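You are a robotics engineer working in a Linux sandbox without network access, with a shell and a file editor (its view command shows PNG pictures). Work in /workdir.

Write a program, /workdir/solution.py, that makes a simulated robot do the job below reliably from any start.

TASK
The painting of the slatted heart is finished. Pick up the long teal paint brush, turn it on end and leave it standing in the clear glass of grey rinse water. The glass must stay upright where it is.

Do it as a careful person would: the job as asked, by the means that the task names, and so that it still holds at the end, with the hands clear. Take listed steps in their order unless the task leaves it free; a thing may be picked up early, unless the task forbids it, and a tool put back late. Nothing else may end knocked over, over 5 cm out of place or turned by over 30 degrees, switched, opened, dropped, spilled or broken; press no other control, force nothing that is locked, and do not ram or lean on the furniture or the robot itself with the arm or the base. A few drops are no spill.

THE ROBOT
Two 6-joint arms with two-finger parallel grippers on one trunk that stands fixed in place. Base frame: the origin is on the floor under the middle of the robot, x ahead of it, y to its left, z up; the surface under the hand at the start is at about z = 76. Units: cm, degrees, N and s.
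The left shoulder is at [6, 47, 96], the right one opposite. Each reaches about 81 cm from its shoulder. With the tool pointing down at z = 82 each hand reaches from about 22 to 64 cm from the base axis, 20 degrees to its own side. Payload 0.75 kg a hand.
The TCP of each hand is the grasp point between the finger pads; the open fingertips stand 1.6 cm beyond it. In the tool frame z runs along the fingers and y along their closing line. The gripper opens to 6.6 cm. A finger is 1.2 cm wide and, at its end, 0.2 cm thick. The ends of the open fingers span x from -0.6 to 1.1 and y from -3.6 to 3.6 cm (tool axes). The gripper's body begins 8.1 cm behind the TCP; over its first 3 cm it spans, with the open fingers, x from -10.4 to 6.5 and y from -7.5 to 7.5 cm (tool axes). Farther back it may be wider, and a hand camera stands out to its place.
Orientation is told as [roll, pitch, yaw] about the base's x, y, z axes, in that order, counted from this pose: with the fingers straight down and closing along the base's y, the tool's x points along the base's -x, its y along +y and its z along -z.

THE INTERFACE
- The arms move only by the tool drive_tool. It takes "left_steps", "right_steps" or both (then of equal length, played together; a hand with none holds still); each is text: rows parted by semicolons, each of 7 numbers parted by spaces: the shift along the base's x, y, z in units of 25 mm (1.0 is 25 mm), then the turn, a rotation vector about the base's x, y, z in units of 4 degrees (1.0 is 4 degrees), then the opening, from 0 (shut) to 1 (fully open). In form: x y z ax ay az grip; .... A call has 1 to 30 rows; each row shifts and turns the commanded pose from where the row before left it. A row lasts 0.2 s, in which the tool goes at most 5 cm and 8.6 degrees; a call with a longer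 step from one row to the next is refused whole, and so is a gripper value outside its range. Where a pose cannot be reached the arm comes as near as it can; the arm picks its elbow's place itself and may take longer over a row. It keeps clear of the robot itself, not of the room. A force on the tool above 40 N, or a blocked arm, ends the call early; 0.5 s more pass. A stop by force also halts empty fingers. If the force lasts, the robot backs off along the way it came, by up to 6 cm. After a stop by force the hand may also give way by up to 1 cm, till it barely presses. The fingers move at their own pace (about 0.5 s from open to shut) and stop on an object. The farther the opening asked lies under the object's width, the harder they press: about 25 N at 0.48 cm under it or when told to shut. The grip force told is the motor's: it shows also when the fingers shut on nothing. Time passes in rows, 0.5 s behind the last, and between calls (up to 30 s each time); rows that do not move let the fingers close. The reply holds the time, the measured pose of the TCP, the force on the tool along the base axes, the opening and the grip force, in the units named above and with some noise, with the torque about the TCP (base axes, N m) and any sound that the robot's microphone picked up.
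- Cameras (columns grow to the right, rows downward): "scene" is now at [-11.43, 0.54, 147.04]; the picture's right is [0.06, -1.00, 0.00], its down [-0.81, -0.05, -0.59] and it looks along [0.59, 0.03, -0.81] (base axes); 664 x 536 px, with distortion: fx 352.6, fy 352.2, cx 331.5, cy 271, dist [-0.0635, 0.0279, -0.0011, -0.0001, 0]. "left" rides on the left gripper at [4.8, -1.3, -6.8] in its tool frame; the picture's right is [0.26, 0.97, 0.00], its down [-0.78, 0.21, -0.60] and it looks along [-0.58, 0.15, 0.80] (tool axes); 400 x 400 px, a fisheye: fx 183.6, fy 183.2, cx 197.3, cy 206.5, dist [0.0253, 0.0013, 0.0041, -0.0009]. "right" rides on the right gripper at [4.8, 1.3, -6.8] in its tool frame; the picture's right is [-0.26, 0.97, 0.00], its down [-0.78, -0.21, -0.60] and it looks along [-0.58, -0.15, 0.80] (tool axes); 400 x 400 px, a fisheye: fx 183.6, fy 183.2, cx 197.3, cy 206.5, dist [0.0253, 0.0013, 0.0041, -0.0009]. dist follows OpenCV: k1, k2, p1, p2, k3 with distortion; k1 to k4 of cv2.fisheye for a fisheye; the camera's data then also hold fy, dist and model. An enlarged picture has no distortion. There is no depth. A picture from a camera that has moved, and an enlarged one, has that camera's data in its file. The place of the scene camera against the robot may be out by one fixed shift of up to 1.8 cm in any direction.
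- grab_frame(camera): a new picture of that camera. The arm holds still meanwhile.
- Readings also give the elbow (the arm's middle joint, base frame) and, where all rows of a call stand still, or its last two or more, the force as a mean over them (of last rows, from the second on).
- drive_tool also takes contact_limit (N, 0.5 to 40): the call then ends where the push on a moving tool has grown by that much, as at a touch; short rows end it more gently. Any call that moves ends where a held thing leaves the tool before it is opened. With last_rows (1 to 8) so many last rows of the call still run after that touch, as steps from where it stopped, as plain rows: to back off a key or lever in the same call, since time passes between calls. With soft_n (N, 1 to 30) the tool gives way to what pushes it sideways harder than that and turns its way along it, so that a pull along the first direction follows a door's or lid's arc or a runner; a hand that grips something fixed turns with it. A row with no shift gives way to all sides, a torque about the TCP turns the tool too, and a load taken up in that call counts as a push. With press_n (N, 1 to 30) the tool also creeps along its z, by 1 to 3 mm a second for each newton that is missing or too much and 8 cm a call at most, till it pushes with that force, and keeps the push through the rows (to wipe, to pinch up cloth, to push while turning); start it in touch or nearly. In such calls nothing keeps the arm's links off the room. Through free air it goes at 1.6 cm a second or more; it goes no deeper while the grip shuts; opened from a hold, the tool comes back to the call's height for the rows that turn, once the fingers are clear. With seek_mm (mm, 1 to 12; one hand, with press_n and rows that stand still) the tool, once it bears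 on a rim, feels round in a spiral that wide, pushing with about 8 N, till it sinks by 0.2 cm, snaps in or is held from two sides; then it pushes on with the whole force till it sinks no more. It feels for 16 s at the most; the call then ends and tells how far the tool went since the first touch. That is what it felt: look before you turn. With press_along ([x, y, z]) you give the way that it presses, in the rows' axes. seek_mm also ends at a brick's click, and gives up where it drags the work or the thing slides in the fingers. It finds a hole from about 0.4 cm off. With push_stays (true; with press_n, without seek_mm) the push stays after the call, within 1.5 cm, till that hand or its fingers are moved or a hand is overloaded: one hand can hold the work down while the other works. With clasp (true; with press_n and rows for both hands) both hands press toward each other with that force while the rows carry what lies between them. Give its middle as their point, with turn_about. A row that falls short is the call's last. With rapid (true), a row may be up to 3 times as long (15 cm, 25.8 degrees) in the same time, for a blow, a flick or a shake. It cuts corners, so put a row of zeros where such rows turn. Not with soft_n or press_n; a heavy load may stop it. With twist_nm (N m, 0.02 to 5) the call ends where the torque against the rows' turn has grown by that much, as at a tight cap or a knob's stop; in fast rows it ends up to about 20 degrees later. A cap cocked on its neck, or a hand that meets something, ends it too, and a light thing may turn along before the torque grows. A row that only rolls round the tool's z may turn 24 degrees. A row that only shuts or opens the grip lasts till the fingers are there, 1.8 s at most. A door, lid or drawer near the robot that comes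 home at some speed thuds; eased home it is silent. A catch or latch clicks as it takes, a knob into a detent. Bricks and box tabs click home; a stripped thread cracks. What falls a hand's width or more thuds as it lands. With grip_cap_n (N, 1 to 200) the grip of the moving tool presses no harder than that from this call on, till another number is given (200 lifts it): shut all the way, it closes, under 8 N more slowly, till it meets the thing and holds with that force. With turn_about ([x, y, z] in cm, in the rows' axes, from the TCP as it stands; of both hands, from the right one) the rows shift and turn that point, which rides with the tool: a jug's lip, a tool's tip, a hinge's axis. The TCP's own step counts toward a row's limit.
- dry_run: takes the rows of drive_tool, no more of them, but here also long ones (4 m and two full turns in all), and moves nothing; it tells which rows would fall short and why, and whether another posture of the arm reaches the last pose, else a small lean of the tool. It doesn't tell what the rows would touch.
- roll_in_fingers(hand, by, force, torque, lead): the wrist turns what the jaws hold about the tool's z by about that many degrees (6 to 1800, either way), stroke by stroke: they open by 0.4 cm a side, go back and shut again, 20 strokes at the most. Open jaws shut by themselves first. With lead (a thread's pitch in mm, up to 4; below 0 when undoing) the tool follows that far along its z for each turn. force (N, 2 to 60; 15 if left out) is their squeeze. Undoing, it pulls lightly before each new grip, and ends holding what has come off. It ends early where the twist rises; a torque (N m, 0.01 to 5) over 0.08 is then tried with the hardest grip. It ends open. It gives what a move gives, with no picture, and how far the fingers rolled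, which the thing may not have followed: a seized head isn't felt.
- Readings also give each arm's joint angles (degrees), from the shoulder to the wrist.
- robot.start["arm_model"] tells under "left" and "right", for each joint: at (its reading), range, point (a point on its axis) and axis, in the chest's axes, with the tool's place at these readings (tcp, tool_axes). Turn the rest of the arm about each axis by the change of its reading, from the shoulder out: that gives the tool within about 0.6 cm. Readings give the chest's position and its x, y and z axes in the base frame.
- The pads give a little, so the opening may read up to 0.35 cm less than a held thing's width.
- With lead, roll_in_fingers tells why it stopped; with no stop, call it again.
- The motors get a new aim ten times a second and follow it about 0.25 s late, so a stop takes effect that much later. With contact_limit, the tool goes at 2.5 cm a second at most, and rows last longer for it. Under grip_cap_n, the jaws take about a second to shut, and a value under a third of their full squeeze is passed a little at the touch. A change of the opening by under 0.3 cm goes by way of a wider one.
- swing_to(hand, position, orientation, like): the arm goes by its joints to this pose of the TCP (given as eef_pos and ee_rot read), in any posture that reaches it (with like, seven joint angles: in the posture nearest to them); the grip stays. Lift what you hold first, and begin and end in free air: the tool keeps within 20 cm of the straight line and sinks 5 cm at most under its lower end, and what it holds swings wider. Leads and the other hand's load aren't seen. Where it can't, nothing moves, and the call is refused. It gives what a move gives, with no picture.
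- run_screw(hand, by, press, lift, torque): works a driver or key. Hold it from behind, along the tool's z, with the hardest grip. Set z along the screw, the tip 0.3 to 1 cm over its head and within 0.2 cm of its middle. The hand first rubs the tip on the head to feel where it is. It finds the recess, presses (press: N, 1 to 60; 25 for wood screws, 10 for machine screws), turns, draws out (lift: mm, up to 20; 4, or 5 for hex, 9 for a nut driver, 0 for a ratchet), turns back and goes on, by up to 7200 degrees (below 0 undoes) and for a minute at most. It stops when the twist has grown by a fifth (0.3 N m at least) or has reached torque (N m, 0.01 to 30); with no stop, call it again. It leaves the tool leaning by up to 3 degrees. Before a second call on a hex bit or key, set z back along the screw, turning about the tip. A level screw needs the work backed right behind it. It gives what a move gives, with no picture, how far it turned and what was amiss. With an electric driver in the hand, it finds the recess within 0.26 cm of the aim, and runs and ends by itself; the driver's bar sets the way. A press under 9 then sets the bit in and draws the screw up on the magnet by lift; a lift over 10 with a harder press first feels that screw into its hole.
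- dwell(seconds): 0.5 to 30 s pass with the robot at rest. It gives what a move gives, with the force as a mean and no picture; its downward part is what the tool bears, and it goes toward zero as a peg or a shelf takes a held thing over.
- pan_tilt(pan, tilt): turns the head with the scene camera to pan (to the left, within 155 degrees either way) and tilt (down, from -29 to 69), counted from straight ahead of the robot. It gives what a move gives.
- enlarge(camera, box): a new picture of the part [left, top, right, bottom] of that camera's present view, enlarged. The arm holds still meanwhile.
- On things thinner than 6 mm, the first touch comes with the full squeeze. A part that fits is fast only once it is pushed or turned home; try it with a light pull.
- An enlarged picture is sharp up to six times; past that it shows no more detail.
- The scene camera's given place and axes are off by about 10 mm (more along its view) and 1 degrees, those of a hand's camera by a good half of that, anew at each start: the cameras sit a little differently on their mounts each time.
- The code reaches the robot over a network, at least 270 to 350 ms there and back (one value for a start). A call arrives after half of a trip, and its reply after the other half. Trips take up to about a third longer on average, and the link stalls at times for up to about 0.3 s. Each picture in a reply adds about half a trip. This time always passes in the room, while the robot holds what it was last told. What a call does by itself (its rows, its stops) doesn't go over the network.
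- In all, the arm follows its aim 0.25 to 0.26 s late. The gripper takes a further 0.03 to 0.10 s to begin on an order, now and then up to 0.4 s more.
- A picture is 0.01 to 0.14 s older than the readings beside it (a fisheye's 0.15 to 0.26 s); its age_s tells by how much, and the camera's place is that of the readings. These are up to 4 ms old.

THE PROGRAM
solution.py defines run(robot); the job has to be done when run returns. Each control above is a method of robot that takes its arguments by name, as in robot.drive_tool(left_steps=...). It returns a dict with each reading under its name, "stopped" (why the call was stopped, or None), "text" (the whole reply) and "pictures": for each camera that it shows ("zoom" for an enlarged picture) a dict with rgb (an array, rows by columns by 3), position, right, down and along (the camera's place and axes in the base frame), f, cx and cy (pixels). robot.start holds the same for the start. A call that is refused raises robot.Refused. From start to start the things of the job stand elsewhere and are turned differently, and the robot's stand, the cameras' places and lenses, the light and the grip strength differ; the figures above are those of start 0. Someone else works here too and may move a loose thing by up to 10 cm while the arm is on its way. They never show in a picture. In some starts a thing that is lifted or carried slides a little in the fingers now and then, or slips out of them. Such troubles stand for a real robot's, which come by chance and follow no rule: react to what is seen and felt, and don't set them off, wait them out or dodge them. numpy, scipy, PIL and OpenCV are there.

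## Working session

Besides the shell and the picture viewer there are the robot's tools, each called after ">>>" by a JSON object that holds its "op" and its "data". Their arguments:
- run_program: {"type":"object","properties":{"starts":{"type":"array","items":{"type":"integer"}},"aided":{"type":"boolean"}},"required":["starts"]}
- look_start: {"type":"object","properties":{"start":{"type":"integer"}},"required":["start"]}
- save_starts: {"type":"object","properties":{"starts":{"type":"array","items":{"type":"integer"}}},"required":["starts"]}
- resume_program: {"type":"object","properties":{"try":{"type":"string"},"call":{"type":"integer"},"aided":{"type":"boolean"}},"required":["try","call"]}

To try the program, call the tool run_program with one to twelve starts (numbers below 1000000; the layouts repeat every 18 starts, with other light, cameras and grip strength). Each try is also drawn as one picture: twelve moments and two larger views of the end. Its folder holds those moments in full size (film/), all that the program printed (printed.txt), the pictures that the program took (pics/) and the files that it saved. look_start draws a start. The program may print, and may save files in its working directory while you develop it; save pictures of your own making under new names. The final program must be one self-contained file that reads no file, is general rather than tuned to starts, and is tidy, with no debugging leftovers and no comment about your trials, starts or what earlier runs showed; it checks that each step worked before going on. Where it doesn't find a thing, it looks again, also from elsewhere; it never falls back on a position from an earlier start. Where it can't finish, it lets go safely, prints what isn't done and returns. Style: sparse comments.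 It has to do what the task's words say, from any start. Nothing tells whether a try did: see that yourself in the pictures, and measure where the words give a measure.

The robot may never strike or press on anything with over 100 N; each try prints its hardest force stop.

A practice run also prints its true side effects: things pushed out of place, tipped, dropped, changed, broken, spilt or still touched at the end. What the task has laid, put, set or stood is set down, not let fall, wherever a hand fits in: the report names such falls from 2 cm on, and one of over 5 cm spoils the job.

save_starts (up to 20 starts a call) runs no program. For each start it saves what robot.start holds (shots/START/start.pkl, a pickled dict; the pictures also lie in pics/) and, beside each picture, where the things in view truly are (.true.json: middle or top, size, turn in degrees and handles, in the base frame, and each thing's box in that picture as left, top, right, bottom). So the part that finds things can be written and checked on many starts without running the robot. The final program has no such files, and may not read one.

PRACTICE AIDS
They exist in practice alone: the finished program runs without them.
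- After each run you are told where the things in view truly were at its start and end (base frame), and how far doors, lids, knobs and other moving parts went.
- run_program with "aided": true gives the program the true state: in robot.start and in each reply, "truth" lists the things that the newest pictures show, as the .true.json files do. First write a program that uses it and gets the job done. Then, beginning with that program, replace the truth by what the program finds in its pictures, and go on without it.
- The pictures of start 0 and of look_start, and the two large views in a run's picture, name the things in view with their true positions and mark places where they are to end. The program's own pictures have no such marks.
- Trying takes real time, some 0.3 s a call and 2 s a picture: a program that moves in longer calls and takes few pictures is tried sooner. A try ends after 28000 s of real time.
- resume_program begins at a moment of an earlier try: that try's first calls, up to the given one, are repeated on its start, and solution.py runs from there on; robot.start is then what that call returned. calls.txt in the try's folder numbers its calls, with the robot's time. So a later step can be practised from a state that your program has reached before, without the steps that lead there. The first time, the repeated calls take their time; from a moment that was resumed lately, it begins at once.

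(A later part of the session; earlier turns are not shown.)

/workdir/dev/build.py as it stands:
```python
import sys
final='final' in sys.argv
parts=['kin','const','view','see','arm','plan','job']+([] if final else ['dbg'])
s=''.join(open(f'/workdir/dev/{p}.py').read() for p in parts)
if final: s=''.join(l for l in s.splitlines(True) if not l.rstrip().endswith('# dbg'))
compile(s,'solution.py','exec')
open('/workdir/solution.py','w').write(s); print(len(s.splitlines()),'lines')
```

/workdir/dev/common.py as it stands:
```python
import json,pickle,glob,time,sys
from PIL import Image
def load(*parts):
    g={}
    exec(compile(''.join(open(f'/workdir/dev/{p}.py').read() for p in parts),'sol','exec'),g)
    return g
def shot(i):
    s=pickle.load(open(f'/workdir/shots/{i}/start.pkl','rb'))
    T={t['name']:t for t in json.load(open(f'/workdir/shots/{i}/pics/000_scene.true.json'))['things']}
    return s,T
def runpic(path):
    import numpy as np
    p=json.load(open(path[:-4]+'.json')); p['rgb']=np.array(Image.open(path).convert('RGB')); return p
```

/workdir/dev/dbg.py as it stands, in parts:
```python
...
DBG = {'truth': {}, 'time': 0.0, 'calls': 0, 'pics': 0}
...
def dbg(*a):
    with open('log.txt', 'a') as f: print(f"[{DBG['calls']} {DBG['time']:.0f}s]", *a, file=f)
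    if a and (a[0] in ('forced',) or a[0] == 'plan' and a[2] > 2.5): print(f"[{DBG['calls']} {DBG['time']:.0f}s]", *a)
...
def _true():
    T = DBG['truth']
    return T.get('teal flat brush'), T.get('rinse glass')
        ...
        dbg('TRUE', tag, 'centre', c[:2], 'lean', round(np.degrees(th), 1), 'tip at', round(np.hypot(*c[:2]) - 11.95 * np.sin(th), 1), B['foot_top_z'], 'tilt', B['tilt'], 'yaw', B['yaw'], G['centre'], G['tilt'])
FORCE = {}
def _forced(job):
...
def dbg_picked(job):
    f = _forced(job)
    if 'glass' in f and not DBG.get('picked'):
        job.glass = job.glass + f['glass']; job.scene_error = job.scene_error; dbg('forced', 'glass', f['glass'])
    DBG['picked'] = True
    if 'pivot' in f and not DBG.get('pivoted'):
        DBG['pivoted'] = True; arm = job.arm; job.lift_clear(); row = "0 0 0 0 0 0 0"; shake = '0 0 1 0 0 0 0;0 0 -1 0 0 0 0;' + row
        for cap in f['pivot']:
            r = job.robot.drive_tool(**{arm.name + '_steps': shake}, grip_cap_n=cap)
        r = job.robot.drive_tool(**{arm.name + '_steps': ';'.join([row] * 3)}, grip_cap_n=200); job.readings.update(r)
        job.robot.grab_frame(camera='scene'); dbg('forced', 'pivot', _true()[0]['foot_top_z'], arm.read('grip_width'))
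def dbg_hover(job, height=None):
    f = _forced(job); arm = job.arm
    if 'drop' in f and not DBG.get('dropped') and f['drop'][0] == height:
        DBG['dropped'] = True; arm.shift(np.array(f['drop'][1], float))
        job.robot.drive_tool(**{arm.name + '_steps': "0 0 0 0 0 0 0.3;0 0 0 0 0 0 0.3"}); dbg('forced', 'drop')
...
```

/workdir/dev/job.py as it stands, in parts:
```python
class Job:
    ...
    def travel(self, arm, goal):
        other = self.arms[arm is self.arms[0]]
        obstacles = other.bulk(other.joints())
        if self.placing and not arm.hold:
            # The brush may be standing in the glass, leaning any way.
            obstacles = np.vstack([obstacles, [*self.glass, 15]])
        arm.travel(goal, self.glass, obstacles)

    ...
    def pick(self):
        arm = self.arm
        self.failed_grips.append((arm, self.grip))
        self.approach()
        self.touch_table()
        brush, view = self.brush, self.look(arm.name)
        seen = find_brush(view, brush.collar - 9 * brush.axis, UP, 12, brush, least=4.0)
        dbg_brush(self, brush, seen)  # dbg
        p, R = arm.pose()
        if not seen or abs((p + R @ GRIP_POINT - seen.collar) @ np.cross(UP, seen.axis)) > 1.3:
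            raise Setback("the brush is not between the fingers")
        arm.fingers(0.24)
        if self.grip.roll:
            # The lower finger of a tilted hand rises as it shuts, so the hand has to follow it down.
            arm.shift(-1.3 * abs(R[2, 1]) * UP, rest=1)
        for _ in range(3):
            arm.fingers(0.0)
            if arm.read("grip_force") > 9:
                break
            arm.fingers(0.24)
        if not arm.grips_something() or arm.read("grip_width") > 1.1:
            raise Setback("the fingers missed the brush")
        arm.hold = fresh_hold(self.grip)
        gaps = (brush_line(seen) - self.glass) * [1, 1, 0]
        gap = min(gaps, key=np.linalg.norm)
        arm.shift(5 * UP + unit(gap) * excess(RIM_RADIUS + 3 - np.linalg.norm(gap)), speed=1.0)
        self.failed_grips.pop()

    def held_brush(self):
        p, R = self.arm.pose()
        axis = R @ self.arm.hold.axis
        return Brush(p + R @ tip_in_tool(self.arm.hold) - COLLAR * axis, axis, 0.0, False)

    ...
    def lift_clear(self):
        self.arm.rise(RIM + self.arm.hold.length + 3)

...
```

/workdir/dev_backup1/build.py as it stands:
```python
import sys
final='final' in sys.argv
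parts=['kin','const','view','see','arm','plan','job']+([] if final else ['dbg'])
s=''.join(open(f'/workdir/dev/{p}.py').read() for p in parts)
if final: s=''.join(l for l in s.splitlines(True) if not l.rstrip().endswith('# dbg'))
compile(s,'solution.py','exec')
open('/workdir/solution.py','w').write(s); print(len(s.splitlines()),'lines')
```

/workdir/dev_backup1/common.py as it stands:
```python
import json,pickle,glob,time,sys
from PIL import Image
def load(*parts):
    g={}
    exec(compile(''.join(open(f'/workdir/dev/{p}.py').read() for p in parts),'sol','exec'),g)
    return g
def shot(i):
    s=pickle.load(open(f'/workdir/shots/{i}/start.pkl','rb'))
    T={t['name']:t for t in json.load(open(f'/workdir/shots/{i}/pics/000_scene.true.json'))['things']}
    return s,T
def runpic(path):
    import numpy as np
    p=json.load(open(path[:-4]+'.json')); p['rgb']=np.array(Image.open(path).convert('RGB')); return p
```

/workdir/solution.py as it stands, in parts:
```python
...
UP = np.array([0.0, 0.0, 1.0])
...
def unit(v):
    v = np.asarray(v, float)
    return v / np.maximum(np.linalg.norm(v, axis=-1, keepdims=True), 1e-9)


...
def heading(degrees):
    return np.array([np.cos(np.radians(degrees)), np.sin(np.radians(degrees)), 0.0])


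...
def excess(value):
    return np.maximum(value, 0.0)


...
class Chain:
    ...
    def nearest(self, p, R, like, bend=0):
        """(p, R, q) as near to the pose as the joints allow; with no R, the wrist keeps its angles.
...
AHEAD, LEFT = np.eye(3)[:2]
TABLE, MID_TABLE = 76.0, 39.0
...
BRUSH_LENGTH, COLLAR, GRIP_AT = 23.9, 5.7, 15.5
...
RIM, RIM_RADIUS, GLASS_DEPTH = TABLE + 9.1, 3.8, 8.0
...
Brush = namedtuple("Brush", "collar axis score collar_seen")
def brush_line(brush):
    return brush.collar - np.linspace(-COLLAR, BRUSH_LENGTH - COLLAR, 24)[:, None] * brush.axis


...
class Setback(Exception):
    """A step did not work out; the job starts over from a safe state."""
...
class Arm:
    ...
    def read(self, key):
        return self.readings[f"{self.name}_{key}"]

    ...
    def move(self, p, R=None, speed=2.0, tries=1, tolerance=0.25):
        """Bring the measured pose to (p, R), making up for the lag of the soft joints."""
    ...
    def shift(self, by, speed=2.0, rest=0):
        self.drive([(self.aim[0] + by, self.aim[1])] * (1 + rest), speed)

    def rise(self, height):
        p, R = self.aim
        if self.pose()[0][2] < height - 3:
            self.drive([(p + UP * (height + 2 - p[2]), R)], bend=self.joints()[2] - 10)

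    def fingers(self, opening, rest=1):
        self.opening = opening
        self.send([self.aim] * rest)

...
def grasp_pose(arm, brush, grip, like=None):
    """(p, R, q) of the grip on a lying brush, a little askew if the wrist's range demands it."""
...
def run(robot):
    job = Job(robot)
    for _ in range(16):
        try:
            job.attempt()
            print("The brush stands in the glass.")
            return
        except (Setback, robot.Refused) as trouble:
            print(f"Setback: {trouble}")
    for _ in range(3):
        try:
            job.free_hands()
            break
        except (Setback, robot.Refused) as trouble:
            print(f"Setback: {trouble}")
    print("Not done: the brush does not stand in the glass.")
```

View /tmp/m1.png

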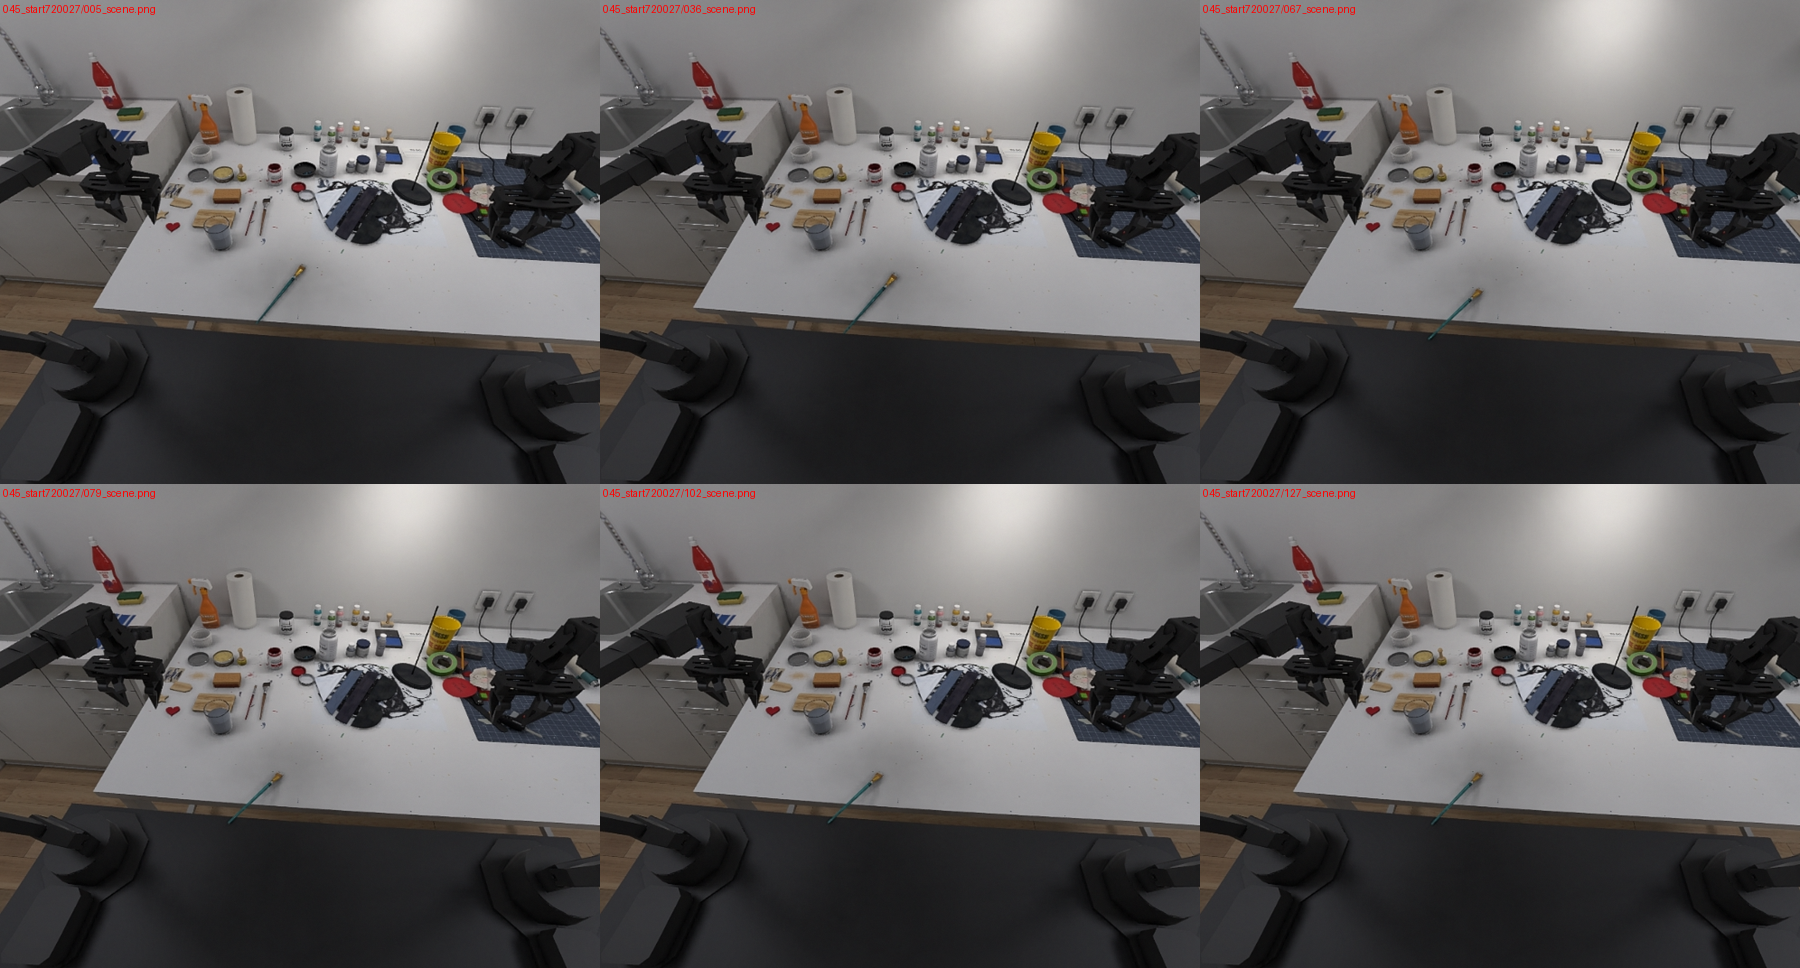

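View /tmp/m2.png

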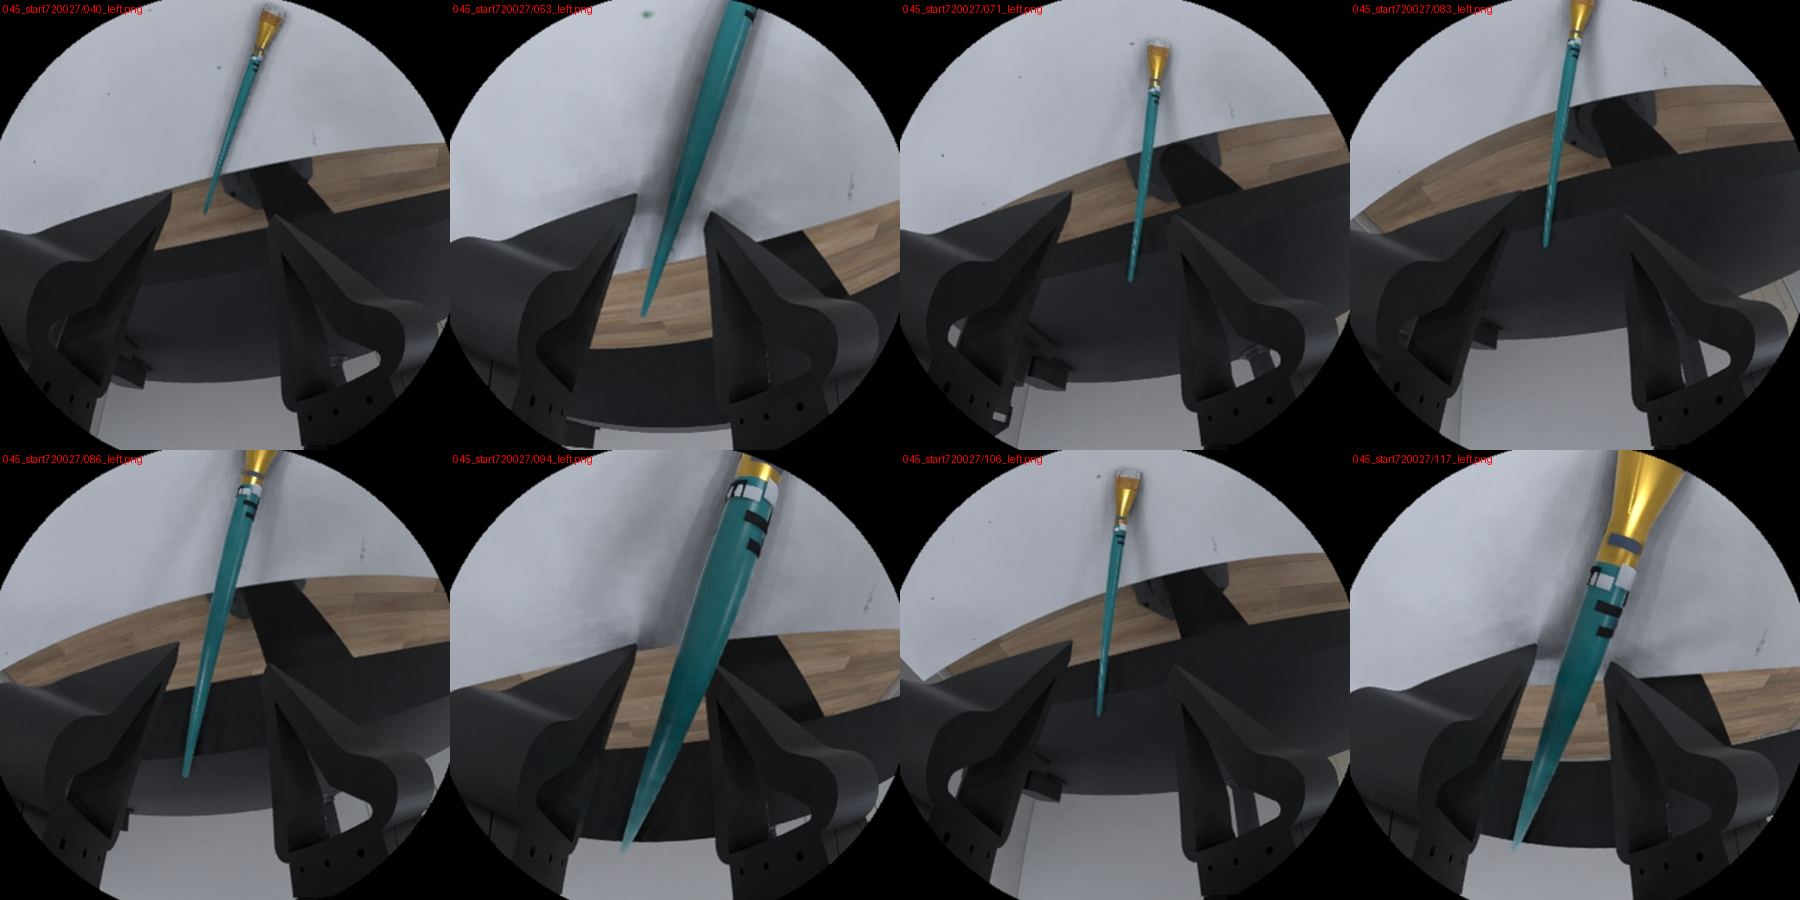

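```bash
cd /workdir && cp -r dev /tmp/dev_v3 && python3 dev/build.py && sed -i 's/for _ in range(16):/for _ in range(4):/' solution.py && grep -n "range(4):" solution.py | tail -2
```

```text
1300 lines
578:        for _ in range(4):
1201:    for _ in range(4):
```

>>> {"op": "resume_program", "data": {"try": "045_start720027", "call": 51, "aided": true}}

```text
start 720027: the program ran to its end; ended at 202 s after 60 calls; force stops 0; side effects: none; picture: runs/046_start720027/film.png
truly, at the start (base frame, cm): teal flat brush middle [34.4, 9.3, 76.4], turned -30.0 degrees; rinse glass middle [52.0, 31.6, 80.6], turned 101.0 degrees; small wooden heart middle [57.9, 51.0, 76.3], turned -80.0 degrees; pine plaque middle [63.0, 37.0, 76.6], turned -90.0 degrees; wooden star middle [64.3, 57.6, 76.3], turned -70.0 degrees
truly, at the end (base frame, cm): teal flat brush middle [56.4, 33.0, 87.3], turned -164.0 degrees; rinse glass middle [52.0, 31.6, 80.6], turned 101.0 degrees; small wooden heart middle [57.9, 51.0, 76.3], turned -80.0 degrees; pine plaque middle [63.0, 37.0, 76.6], turned -90.0 degrees; wooden star middle [64.3, 57.6, 76.3], turned -70.0 degrees; wooden tag middle [71.0, 52.0, 76.3], turned -102.0 degrees; sanding block middle [75.0, 35.0, 77.4], turned -85.0 degrees; fine brush middle [65.0, 24.0, 76.4], turned -2.0 degrees; slatted wooden heart middle [72.9, -11.8, 76.4], turned 154.0 degrees; wide brush middle [66.0, 19.6, 76.5], turned 2.0 degrees; paint-clogged sandpaper middle [78.5, 58.5, 76.0]
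[4 103s] plan ('left', Grip(pitch=0, roll=0, length=13), np.True_) 3.1
The brush stands in the glass.
```

```bash
cd /workdir && cut -c1-230 runs/046_start720027/log.txt | head -70; ls runs/046_start720027/pics | grep png
```

```text
[4 103s]   table view 1 (array([28.08, 16.69, 76.4 ]), -35, 16.5) None
[4 103s] survey brush [28.08 16.69 76.4 ] -35 16.5 glass [52.15 32.12 85.1 ] ([27.1, 16.2, 76.4], -37.0) [52.0, 31.6, 80.6]
[4 103s] plan ('left', Grip(pitch=0, roll=0, length=13), np.True_) 3.1
[4 103s] travel left rise 0 room [5.0, 5.0, 5.0, 5.0, 5.0] [[32, 35, 103], [31, 31, 100], [30, 26, 97], [28, 22, 94], [27, 17, 92]] [  54.48    7.18  109.3    -0.02   63.46 -160.76]
[5 115s]    mv left [28.43 23.38 95.39] lag [-0.36  0.46  0.33] [1. 2. 1.] F [-7.8, 10.0, -1.7] w 4.58 0.1 [46, 0, 111, 1, 73, -117] 
[6 118s]    mv left [26.85 17.81 91.94] lag [-0.37  0.52  0.29] [2. 2. 1.] F [-7.0, 11.3, 0.4] w 4.58 0.1 [54, 8, 108, 0, 67, -160] 
[7 118s] hand look [26.79 16.65 76.4 ] -37.3 score 21.0 True lateral 0.98 ([27.1, 16.2, 76.4], -37.0)
[8 120s]    mv left [26.3  17.   84.17] lag [-0.02  0.24  0.81] [2. 1. 1.] F [2.5, -1.7, 6.0] w 3.99 0.1 [56, 14, 116, 0, 49, -162] 
[9 121s]    mv left [25.99 17.18 83.59] lag [0.02 0.13 0.75] [1. 1. 1.] F [1.1, -0.7, 4.5] w 3.99 0.2 [56, 15, 117, 0, 48, -162] 
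[10 121s] hand look [27.2  16.57 76.4 ] -37.1 score 20.3 True lateral -0.24 ([27.1, 16.2, 76.4], -37.0)
[11 123s]    mv left [26.17 17.16 80.02] lag [-0.17  0.09  0.72] [2. 1. 0.] F [0.0, -3.1, 5.5] w 3.3 0.1 [56, 20, 118, 0, 42, -162] 
[12 125s]    mv left [26.13 17.25 78.64] lag [-0.21  0.18  0.66] [2. 1. 0.] F [1.0, -2.3, 6.0] w 3.3 0.0 [56, 22, 118, 0, 40, -162] 
[13 126s]    mv left [26.2  17.28 78.34] lag [-0.14  0.21  0.71] [2. 1. 1.] F [0.8, -2.4, 4.8] w 3.3 0.1 [56, 22, 118, 0, 40, -162] 
[14 127s]    mv left [26.23 17.27 77.97] lag [-0.11  0.2   0.69] [2. 1. 1.] F [0.4, -2.5, 6.3] w 3.3 0.0 [56, 23, 118, 0, 39, -162] 
[15 129s]    mv left [26.17 17.3  77.69] lag [-0.17  0.23  0.76] [2. 1. 1.] F [-2.2, 2.6, 10.9] w 3.28 0.1 [56, 23, 118, 0, 39, -162] 
[16 130s]    mv left [26.17 17.29 77.68] lag [-0.17  0.22  1.1 ] [2. 1. 1.] F [-1.1, 1.0, 23.2] w 3.25 0.1 [56, 23, 118, 0, 39, -162] 
[17 131s]    mv left [26.16 17.3  77.69] lag [-0.18  0.23  0.51] [2. 1. 1.] F [1.2, 0.8, 5.7] w 3.27 0.0 [56, 23, 118, 0, 39, -162] 
[18 131s] hand look [27.47 16.32 76.4 ] -37.1 score 16.2 True lateral -0.01 ([27.1, 16.2, 76.4], -37.0)
[19 133s]    mv left [26.12 17.23 77.67] lag [-0.22  0.16  0.49] [2. 1. 1.] F [2.3, -4.3, 8.0] w 1.61 0.3 [56, 23, 118, 0, 38, -162] 
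[20 134s]    mv left [26.04 17.26 77.7 ] lag [-0.3   0.19  0.52] [2. 1. 1.] F [-1.4, -0.3, 8.9] w 0.73 32.7 [56, 23, 118, 0, 39, -161] 
[21 136s]    mv left [25.69 17.97 81.3 ] lag [-0.65  0.9  -0.88] [3. 2. 1.] F [-1.1, 2.3, -10.2] w 0.73 32.9 [56, 18, 118, 0, 47, -161] 
[22 139s]    mv left [ 26.22  17.33 102.17] lag [-0.12  0.26 -0.93] [3. 2. 1.] F [-0.2, -1.5, -7.8] w 0.72 33.0 [56, 2, 95, 0, 85, -161] 
[22 139s] order [4.0, 4.0]
[22 139s] travel right rise 0 room [5.0, 5.0, 5.0, 5.0, 5.0] [[35, -32, 106], [37, -24, 106], [39, -16, 106], [41, -8, 106], [43, -1, 106]] [ 42.69  25.27  64.62  33.06  59.51 -49.66]
[23 145s]    mv right [ 42.46  -0.84 105.58] lag [-0.07 -0.32 -0.65] [-0.  1. -0.] F [-15.2, -15.6, -4.5] w 6.6 0.1 [42, 25, 66, 34, 60, -50] 
[23 145s] travel left rise 0 room [5.0, 5.0, 5.0, 5.0, 5.0] [[32, 21, 103], [38, 24, 104], [43, 28, 104], [49, 31, 105], [54, 35, 105]] [  -8.41   18.81  106.62  100.84   75.11 -103.89]
[24 152s]    mv left [ 50.36  32.47 105.32] lag [-0.29 -0.02  0.52] [-1. -0. -1.] F [1.4, 0.2, 4.8] w 0.72 32.9 [-6, 15, 106, 88, 78, -111] 
[25 154s]    mv left [ 54.14  34.89 105.52] lag [-0.18 -0.09  0.45] [-1. -0. -0.] F [2.6, -0.1, 4.9] w 0.72 33.0 [-8, 19, 107, 102, 76, -104] 
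[27 155s]    mv left [ 54.36  35.11 103.18] lag [-0.14  0.03  0.57] [-2.  0.  0.] F [2.4, -1.2, 5.2] w 0.72 33.0 [-9, 22, 107, 102, 77, -107] 
[28 155s]   sight scene f 1530 rim [ 0.   -0.46  0.75] [-0. -0.] (15.8, True)
[29 155s]   sight right f 522 rim [ 0.97 -2.03  0.05] [ 0.02 -0.01] (16.2, True)
[29 155s]   fit cost 1.4 n 2
[29 155s] measure tip [-4.04  2.16  4.97] axis [-0.48  0.02 -0.88] hold [ 0.97 -0.03 -0.24] 14.23 G [52.19 32.14 85.71] centre err [-0.16 -0.2  -0.42] foot [89.9, 112.0] glass [52.0, 31.6, 80.6] 0
[29 155s] travel left rise 0 room [5.0, 5.0, 5.0, 5.0, 5.0] [[55, 35, 103], [55, 35, 104], [55, 35, 105], [55, 35, 106], [56, 35, 107]] [  -6.79   21.77  108.99  116.77   80.09 -114.16]
[30 162s]    mv left [ 55.42  35.35 106.7 ] lag [-0.09  0.14  0.17] [-1.  1.  0.] F [4.5, 1.8, 3.7] w 0.71 32.7 [-7, 22, 109, 118, 81, -114] 
[31 163s]    mv left [ 55.5   35.23 104.79] lag [-0.1   0.16  0.43] [-2.  0.  0.] F [1.6, 0.1, 5.0] w 0.71 33.3 [-7, 24, 110, 118, 82, -117] 
[32 164s]    mv left [ 55.48  35.18 104.57] lag [-0.13  0.13  0.48] [-2. -0.  0.] F [2.6, 0.8, 3.8] w 0.71 32.6 [-7, 24, 110, 117, 82, -117] 
[33 164s]   sight scene f 1542 rim [-0.82 -0.51  0.11] [-0. -0.] (13.1, True)
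[34 164s]   sight right f 528 rim [ 0.08 -2.14 -0.47] [ 0.02 -0.01] (14.9, True)
[34 164s]   fit cost 1.0 n 2
[34 164s] measure tip [-1.09 -0.5   5.87] axis [-0.35 -0.18 -0.92] hold [ 0.97 -0.03 -0.25] 14.79 G [52.05 32.06 85.37] centre err [-0.02 -0.11 -0.43] foot [91.0, 113.9] glass [52.0, 31.6, 80.6] 0
[35 169s]    mv left [ 55.49  35.11 100.06] lag [-0.23  0.06  0.33] [-1.  0.  0.] F [0.9, 1.0, 5.0] w 0.71 33.4 [-7, 30, 110, 118, 85, -123] 
[36 169s]   sight scene f 1731 rim [-0.65 -0.42  0.4 ] [-0. -0.] (15.4, True)
[37 169s]   sight right f 591 rim [ 0.22 -2.05 -0.11] [ 0.02 -0.01] (15.5, True)
[37 169s]   fit cost 0.5 n 2
[37 169s] measure tip [-1.22 -0.45  1.12] axis [-0.35 -0.16 -0.92] hold [ 0.97 -0.03 -0.25] 15.15 G [51.99 32.04 85.27] centre err [ 0.01 -0.09 -0.38] foot [86.2, 109.1] glass [52.0, 31.6, 80.6] 0
[38 173s]    mv left [55.58 35.01 96.21] lag [-0.38  0.01  0.1 ] [-1.  1.  0.] F [-11.3, 0.2, 6.8] w 0.69 33.0 [-7, 36, 110, 118, 86, -127] 
[39 174s]    mv left [55.67 35.02 96.2 ] lag [-0.45 -0.03 -0.14] [-1.  1.  0.] F [-10.4, -2.3, 3.6] w 0.69 32.7 [-7, 36, 109, 118, 87, -127] 
[40 175s]    mv left [55.75 35.03 96.3 ] lag [-0.43 -0.06 -0.27] [-2.  1.  0.] F [-10.4, -1.5, 2.9] w 0.69 33.1 [-7, 36, 109, 118, 87, -127] 
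[41 175s]   sight scene f 1929 rim [-0.51 -0.34  0.41] [-0. -0.] (15.8, True)
[42 175s]   sight right f 650 rim [ 0.24 -2.08  0.05] [ 0.02 -0.01] (15.8, True)
[42 175s]   fit cost 0.3 n 2
[42 175s] measure tip [-1.15 -0.63 -2.55] axis [-0.36 -0.17 -0.92] hold [ 0.97 -0.03 -0.25] 15.24 G [52.03 32.07 85.15] centre err [-0.03 -0.02 -0.39] foot [82.5, 105.3] glass [52.0, 31.6, 80.6] 0
[43 180s]    mv left [55.93 35.08 93.68] lag [-0.42 -0.14  0.06] [-2.  1.  0.] F [-11.2, -2.6, 7.4] w 0.69 32.9 [-7, 41, 108, 118, 88, -129] 
[44 180s]    mv left [55.95 35.1  93.44] lag [-0.4  -0.19  0.15] [-2.  1.  0.] F [-10.5, -3.1, 7.0] w 0.69 32.7 [-7, 41, 108, 118, 88, -130] 
[45 180s]   sight scene f 2020 rim [-0.73 -0.47  0.7 ] [-0. -0.] (15.3, True)
[46 180s]   sight right f 680 rim [ 0.33 -1.75 -0.02] [ 0.01 -0.01] (15.6, True)
[46 180s]   fit cost 0.2 n 2
[46 180s] measure tip [-1.   -0.51 -5.44] axis [-0.36 -0.16 -0.92] hold [ 0.97 -0.03 -0.25] 15.29 G [52.06 32.06 85.12] centre err [-0.07 -0.04 -0.38] foot [79.6, 102.4] glass [52.0, 31.6, 80.6] 0
[47 185s]    mv left [56.07 35.14 91.11] lag [-0.29 -0.16  0.07] [-1.  1.  0.] F [-10.6, -2.4, 7.2] w 0.69 33.1 [-7, 45, 106, 118, 89, -132] 
[48 185s]   sight scene f 1950 rim [-0.72 -0.43  0.68] [-0. -0.] (11.7, True)
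[49 185s]   sight right f 654 rim [ 0.29 -1.87  0.1 ] [ 0.02 -0.01] (14.4, False)
[49 185s]   fit cost 3.0 n 2
[49 185s] measure tip [-0.9  -0.41 -7.69] axis [-0.36 -0.16 -0.92] hold [ 0.97 -0.03 -0.25] 15.24 G [52.13 32.07 85.07] centre err [ 0.    0.01 -0.31] foot [77.3, 100.1] glass [52.0, 31.6, 80.6] 0
[50 189s]    mv left [56.1  35.15 91.1 ] lag [-0.26 -0.15  0.06] [-2.  1.  0.] F [-9.9, -2.0, 7.1] w 1.28 0.0 [-7, 45, 106, 118, 89, -132] 
[51 190s]    mv left [56.07 35.13 91.07] lag [-0.29 -0.17  0.03] [-1.  1. -0.] F [-7.1, -0.8, 5.0] w 2.29 0.0 [-7, 45, 106, 118, 89, -132] 
[52 192s]    mv left [56.07 35.14 91.11] lag [-0.29 -0.16  0.07] [-2.  1. -0.] F [-7.8, -1.2, 6.2] w 3.99 0.0 [-7, 45, 106, 118, 90, -132] 
[53 193s]    mv left [56.05 35.11 91.09] lag [-0.31 -0.19  0.05] [-2.  1. -0.] F [-7.6, -1.6, 5.5] w 6.58 0.1 [-7, 45, 106, 118, 90, -132] 
[54 193s] TRUE open centre [4.4 1.4] lean 32.5 tip at -1.8 [77.1, 97.5] tilt 86 yaw -164.0 [52.0, 31.6, 80.6] 0
[55 195s]    mv left [56.82 35.51 90.92] lag [-0.47 -0.25  0.29] [-2.  0. -0.] F [-12.8, -2.8, 6.2] w 6.58 0.0 [-7, 46, 103, 117, 89, -131] 
068_scene.png
069_left.png
070_right.png
071_scene.png
075_left.png
078_left.png
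088_left.png
099_right.png
101_zoom.png
102_zoom.png
107_zoom.png
108_zoom.png
110_zoom.png
111_zoom.png
116_zoom.png
117_zoom.png
120_zoom.png
121_zoom.png
124_zoom.png
125_zoom.png
130_scene.png
134_scene.png
135_zoom.png
136_zoom.png
```

```bash
cd /workdir && python3 - <<'E'
import json,glob
for s in range(18):
    f=glob.glob(f'shots/{s}/pics/*scene*.true.json')
    if not f: print(s,'none'); continue
    T=json.load(open(f[0])); T=T if isinstance(T,list) else T.get('things',T)
    d={t['name']:t for t in T}
    print(s, d['teal flat brush']['centre'], d['teal flat brush']['yaw'], d['rinse glass']['centre'])
E
cat /tmp/sum.py; cat /tmp/sweep.py
```

```text
0 [50.6, -24.2, 76.4] 92.0 [45.7, 16.6, 80.6]
1 [38.0, -10.4, 76.4] 139.0 [41.2, 13.2, 80.6]
2 [42.7, -15.9, 76.4] 4.0 [40.0, 12.7, 80.6]
3 [37.0, -18.7, 76.4] -116.0 [40.3, 10.6, 80.6]
4 [32.5, -10.7, 76.4] -75.0 [32.6, 19.9, 80.6]
5 [33.8, -11.1, 76.4] -26.0 [37.3, 8.2, 80.6]
6 [34.5, -11.9, 76.4] 57.0 [32.5, 8.2, 80.6]
7 [32.0, -14.9, 76.4] -106.0 [43.9, 12.9, 80.6]
8 [32.9, -10.3, 76.4] -68.0 [42.9, 8.5, 80.6]
9 [34.3, 9.3, 76.4] -29.0 [52.0, 31.6, 80.6]
10 [46.2, -10.1, 76.4] 101.0 [33.9, 7.8, 80.6]
11 [30.1, -17.4, 76.4] -84.0 [40.7, 10.3, 80.6]
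12 [44.1, -11.5, 76.4] 90.0 [41.7, 11.1, 80.6]
13 [33.9, -21.0, 76.4] 36.0 [37.8, 8.9, 80.6]
14 [52.0, -8.8, 76.4] -91.0 [43.2, 2.2, 80.6]
15 [37.0, -10.8, 76.4] 99.0 [43.6, 11.1, 80.6]
16 [36.4, -12.9, 76.4] 130.0 [23.4, 10.2, 80.6]
17 [31.7, -13.2, 76.4] 70.0 [35.5, 29.5, 80.6]
import sys; sys.path.insert(0,'/workdir/dev')
from common import *
import numpy as np
np.set_printoptions(precision=1,suppress=True,linewidth=220)
res=pickle.load(open(sys.argv[1],'rb'))
D=[];none=0;inc=0
for f,gl,out in res:
    eye=np.array(json.load(open(f[:-4]+'.json'))['position'])
    cs=[r[0] for o,r,t in out if r]; none+=3-len(cs)
    d=[np.linalg.norm(c-eye)-np.linalg.norm(gl-eye) for c in cs]; D+=d
    spread=max([np.linalg.norm(a-b) for a in cs for b in cs],default=0)
    if len(cs)<3 or spread>0.8 or max(np.abs(d))>4:
        inc+=1; print(f[14:],len(cs),'spread',round(spread,1),np.array(d),[c-gl for c in cs])
print('none',none,'flagged',inc,'of',len(res),'dist pct',np.percentile(D,[1,5,25,50,75,95,99]))
Z=[r[0]-gl for f,gl,out in res for o,r,t in out if r]; print(np.percentile(Z,[1,5,50,95,99],axis=0))
import sys; sys.path.insert(0,'/workdir/dev')
from common import *
import numpy as np
from multiprocessing import Pool
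g=load('kin','const','view','see','arm','plan'); LOG=[]; g['dbg']=lambda *a:LOG.append(a); globals().update(g)
cv2.setNumThreads(1)
np.set_printoptions(precision=1,suppress=True,linewidth=200)
I=lambda q:None if q is None else np.round(q).astype(int).tolist()
C={}
def one(a):
    i,dx,dy,dyaw=a
    if i not in C: C[i]=shot(i)
    s,T=C[i]; A=[Arm(None,s,h) for h in('left','right')]
    B=np.array(T['teal flat brush']['centre'])+[dx,dy,0];yaw=T['teal flat brush']['yaw']+dyaw;G=np.array(T['rinse glass']['centre']);G[2]=RIM
    u=heading(yaw)
    b=Brush(B+6.25*u,u,0,True); eye=np.array([-11,0.7,148.]); t=time.time()
    L=brush_line(b); near=np.linalg.norm((L-G)[:,:2],axis=1).min()
    if near<4.3 or B[0]<25: return None
    plan=plan_grip(A,b,G,eye,[])
    if not plan: return i,(dx,dy,dyaw),B,yaw,round(near,1),None
    arm,grip,direct=plan
    q=grasp_pose(arm,b,grip)[2]
    return i,(dx,dy,dyaw),B,yaw,round(float(near),1),arm.name,tuple(grip),bool(direct),float(LOG[-1][2]),round(float(gap_to_glass(arm.balls(q),G)),1),I(q),round(time.time()-t,1)
if __name__=='__main__':
    rng=np.random.default_rng(1)
    jobs=[(i,0,0,0) for i in range(18)]
    for k in range(540):
        d=rng.uniform(3,10)*heading(rng.uniform(0,360)); jobs.append((k%18,round(float(d[0]),1),round(float(d[1]),1),int(rng.uniform(-15,15))))
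    with Pool(2) as P: R=[r for r in P.map(one,jobs,8) if r]
    for r in R[:18]: print(*r)
    print(len(R),'none',sum(r[5] is None for r in R),'relay',sum(r[5] is not None and not r[7] for r in R))
    for r in R[18:]:
        if r[5] is None or r[9]<2.6 or r[8]>8: print(*r)
```

```bash
cd /workdir && python3 - <<'E'
import re
p='dev/job.py'; s=open(p).read()
old=s[s.index("        gaps = (brush_line(seen) - self.glass) * [1, 1, 0]\n"):s.index("    def held_brush(self):")]
new='''        self.lift_off(seen)
        self.failed_grips.pop()

    def lift_off(self, brush):
        """Raise the brush, away from the glass and, where that leaves room, in from the table's edge."""
        line, berth = brush_line(brush), RIM_RADIUS + 3
        gaps = (line - self.glass) * [1, 1, 0]
        gap = min(gaps, key=np.linalg.norm)
        aside = unit(gap) * excess(berth - np.linalg.norm(gap))
        self.arm.shift(5 * UP + aside, speed=1.0)
        inward = 0
        while inward < min(MID_TABLE - line[:, 0].mean() - 1, 10):
            if np.linalg.norm(gaps + aside + (inward + 1) * AHEAD, axis=1).min() < berth + 1:
                break
            inward += 1
        if inward:
            self.arm.shift(inward * (AHEAD + 0.7 * UP))

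'''
s=s.replace(old,new); open(p,'w').write(s)
p='dev/dbg.py'; s=open(p).read()
s=s.replace("""    DBG['picked'] = True
""","""    DBG['picked'] = True
    if 'prop' in f and not DBG.get('propped'):
        DBG['propped'] = True; arm = job.arm; job.lift_clear()
        x, y, yaw = f['prop']; axis = heading(yaw)
        spot = Brush(np.array([x, y, 84.6]) - COLLAR * axis, axis, 0, False)
        p, R, q = grasp_pose(arm, spot, job.grip)
        job.travel(arm, arm.chain.nearest(p + 10 * UP, R, q)[2]); arm.move(p, R, tries=2)
        arm.hold = None; arm.fingers(0.25, rest=3); arm.fingers(0.5, rest=2); arm.rise(104)
        job.robot.grab_frame(camera='scene'); B = _true()[0]; dbg('forced', 'prop', B and (B['centre'], B['foot_top_z'], B['yaw']))
        raise Setback('forced prop')
""")
s=s.replace("FORCE = {}","""FORCE = {(52.0, 31.6): {'prop': (37, 8, -35)}, (40.0, 12.7): {'prop': (39, -14, 0)}, (37.8, 8.9): {'prop': (33, -10, 40)},
         (37.3, 8.2): {'prop': (33, -18, -20)}}""")
open(p,'w').write(s)
E
python3 dev/build.py && sed -i 's/for _ in range(16):/for _ in range(5):/' solution.py
```

```text
1323 lines
```

>>> {"op": "run_program", "data": {"starts": [9,2,13,5], "aided": true}}

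```text
start 9: the program ran to its end; ended at 162 s after 84 calls; force stops 0; side effects: none; picture: runs/047_start9/film.png
truly, at the start (base frame, cm): teal flat brush middle [34.3, 9.3, 76.4], turned -29.0 degrees; rinse glass middle [52.0, 31.6, 80.6], turned 101.0 degrees; small wooden heart middle [57.9, 51.0, 76.3], turned -80.0 degrees; pine plaque middle [63.0, 37.0, 76.6], turned -90.0 degrees
truly, at the end (base frame, cm): teal flat brush middle [56.1, 32.4, 86.8], turned -168.0 degrees; rinse glass middle [52.0, 31.6, 80.6], turned 101.0 degrees; small wooden heart middle [57.9, 51.0, 76.3], turned -80.0 degrees; pine plaque middle [63.0, 37.0, 76.6], turned -90.0 degrees; wooden star middle [64.3, 57.6, 76.3], turned -70.0 degrees; wooden tag middle [71.0, 52.0, 76.3], turned -102.0 degrees; sanding block middle [75.0, 35.0, 77.4], turned -85.0 degrees; fine brush middle [64.9, 24.1, 76.4], turned -2.0 degrees; slatted wooden heart middle [72.9, -11.8, 76.4], turned 154.0 degrees; wide brush middle [66.0, 19.6, 76.5], turned 2.0 degrees; paint-clogged sandpaper middle [78.5, 58.5, 76.0]
[29 57s] forced prop ([27.6, 15.8, 76.4], [75.5, 77.3], -45.0)
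Setback: forced prop
[34 71s] plan ('left', Grip(pitch=0, roll=0, length=13), np.True_) 3.5
The brush stands in the glass.

start 2: the program ran to its end; ended at 251 s after 135 calls; force stops 0; side effects: teal brush is still touched; picture: runs/047_start2/film.png
truly, at the start (base frame, cm): teal flat brush middle [42.7, -15.9, 76.4], turned 4.0 degrees; rinse glass middle [40.0, 12.7, 80.6], turned 31.0 degrees
truly, at the end (base frame, cm): teal flat brush middle [27.5, -13.4, 80.0], turned -1.0 degrees; rinse glass middle [40.0, 12.7, 80.6], turned 31.0 degrees; small wooden heart middle [62.9, 46.0, 76.3], turned -80.0 degrees
Setback: the brush is not between the fingers
[47 89s] forced prop ([27.2, -13.3, 80.1], [75.6, 84.6], 0.0)
Setback: forced prop
[51 100s] plan ('right', Grip(pitch=0, roll=0, length=13), np.True_) 3.4
Setback: the brush is not between the fingers
[79 150s] plan ('right', Grip(pitch=-12, roll=0, length=15.5), np.True_) 3.9
Setback: the brush is not between the fingers
[108 203s] plan ('right', Grip(pitch=0, roll=7, length=13), np.True_) 4.2
Setback: right arm: it fell short
Not done: the brush does not stand in the glass.

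start 13: the program ran to its end; ended at 146 s after 84 calls; force stops 0; side effects: none; picture: runs/047_start13/film.png
truly, at the start (base frame, cm): teal flat brush middle [33.9, -21.0, 76.4], turned 36.0 degrees; rinse glass middle [37.8, 8.9, 80.6], turned -8.0 degrees; fine brush middle [64.9, 14.0, 76.4], turned -2.0 degrees; pine plaque middle [63.0, 27.0, 76.6], turned -90.0 degrees; wide brush middle [66.0, 9.6, 76.5], turned 2.0 degrees
truly, at the end (base frame, cm): teal flat brush middle [41.9, 6.8, 87.3], turned 158.0 degrees; rinse glass middle [37.8, 8.9, 80.6], turned -8.0 degrees; small wooden heart middle [57.9, 41.0, 76.3], turned -80.0 degrees; pine plaque middle [63.0, 27.0, 76.6], turned -90.0 degrees; wide brush middle [66.0, 9.6, 76.5], turned 2.0 degrees; fine brush middle [64.9, 14.0, 76.4], turned -2.0 degrees
Setback: right arm: stopped in row 9 (right hand): the held thing left the tool; the commanded pose is now the measured one
The brush stands in the glass.

start 5: the program ran to its end; ended at 157 s after 86 calls; force stops 0; side effects: none; picture: runs/047_start5/film.png
truly, at the start (base frame, cm): teal flat brush middle [33.8, -11.1, 76.4], turned -26.0 degrees; rinse glass middle [37.3, 8.2, 80.6], turned -134.0 degrees
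truly, at the end (base frame, cm): teal flat brush middle [40.2, 5.1, 86.9], turned 139.0 degrees; rinse glass middle [37.3, 8.2, 80.6], turned -134.0 degrees; small wooden heart middle [57.9, 31.0, 76.3], turned -80.0 degrees; pine plaque middle [63.0, 17.0, 76.6], turned -90.0 degrees; fine brush middle [64.9, 4.0, 76.4], turned -2.0 degrees; wide brush middle [66.0, -0.4, 76.5], turned 2.0 degrees; wooden star middle [64.3, 37.6, 76.3], turned -70.0 degrees
[27 52s] forced prop ([28.7, -15.8, 76.4], [75.7, 77.2], -21.0)
Setback: forced prop
The brush stands in the glass.
```

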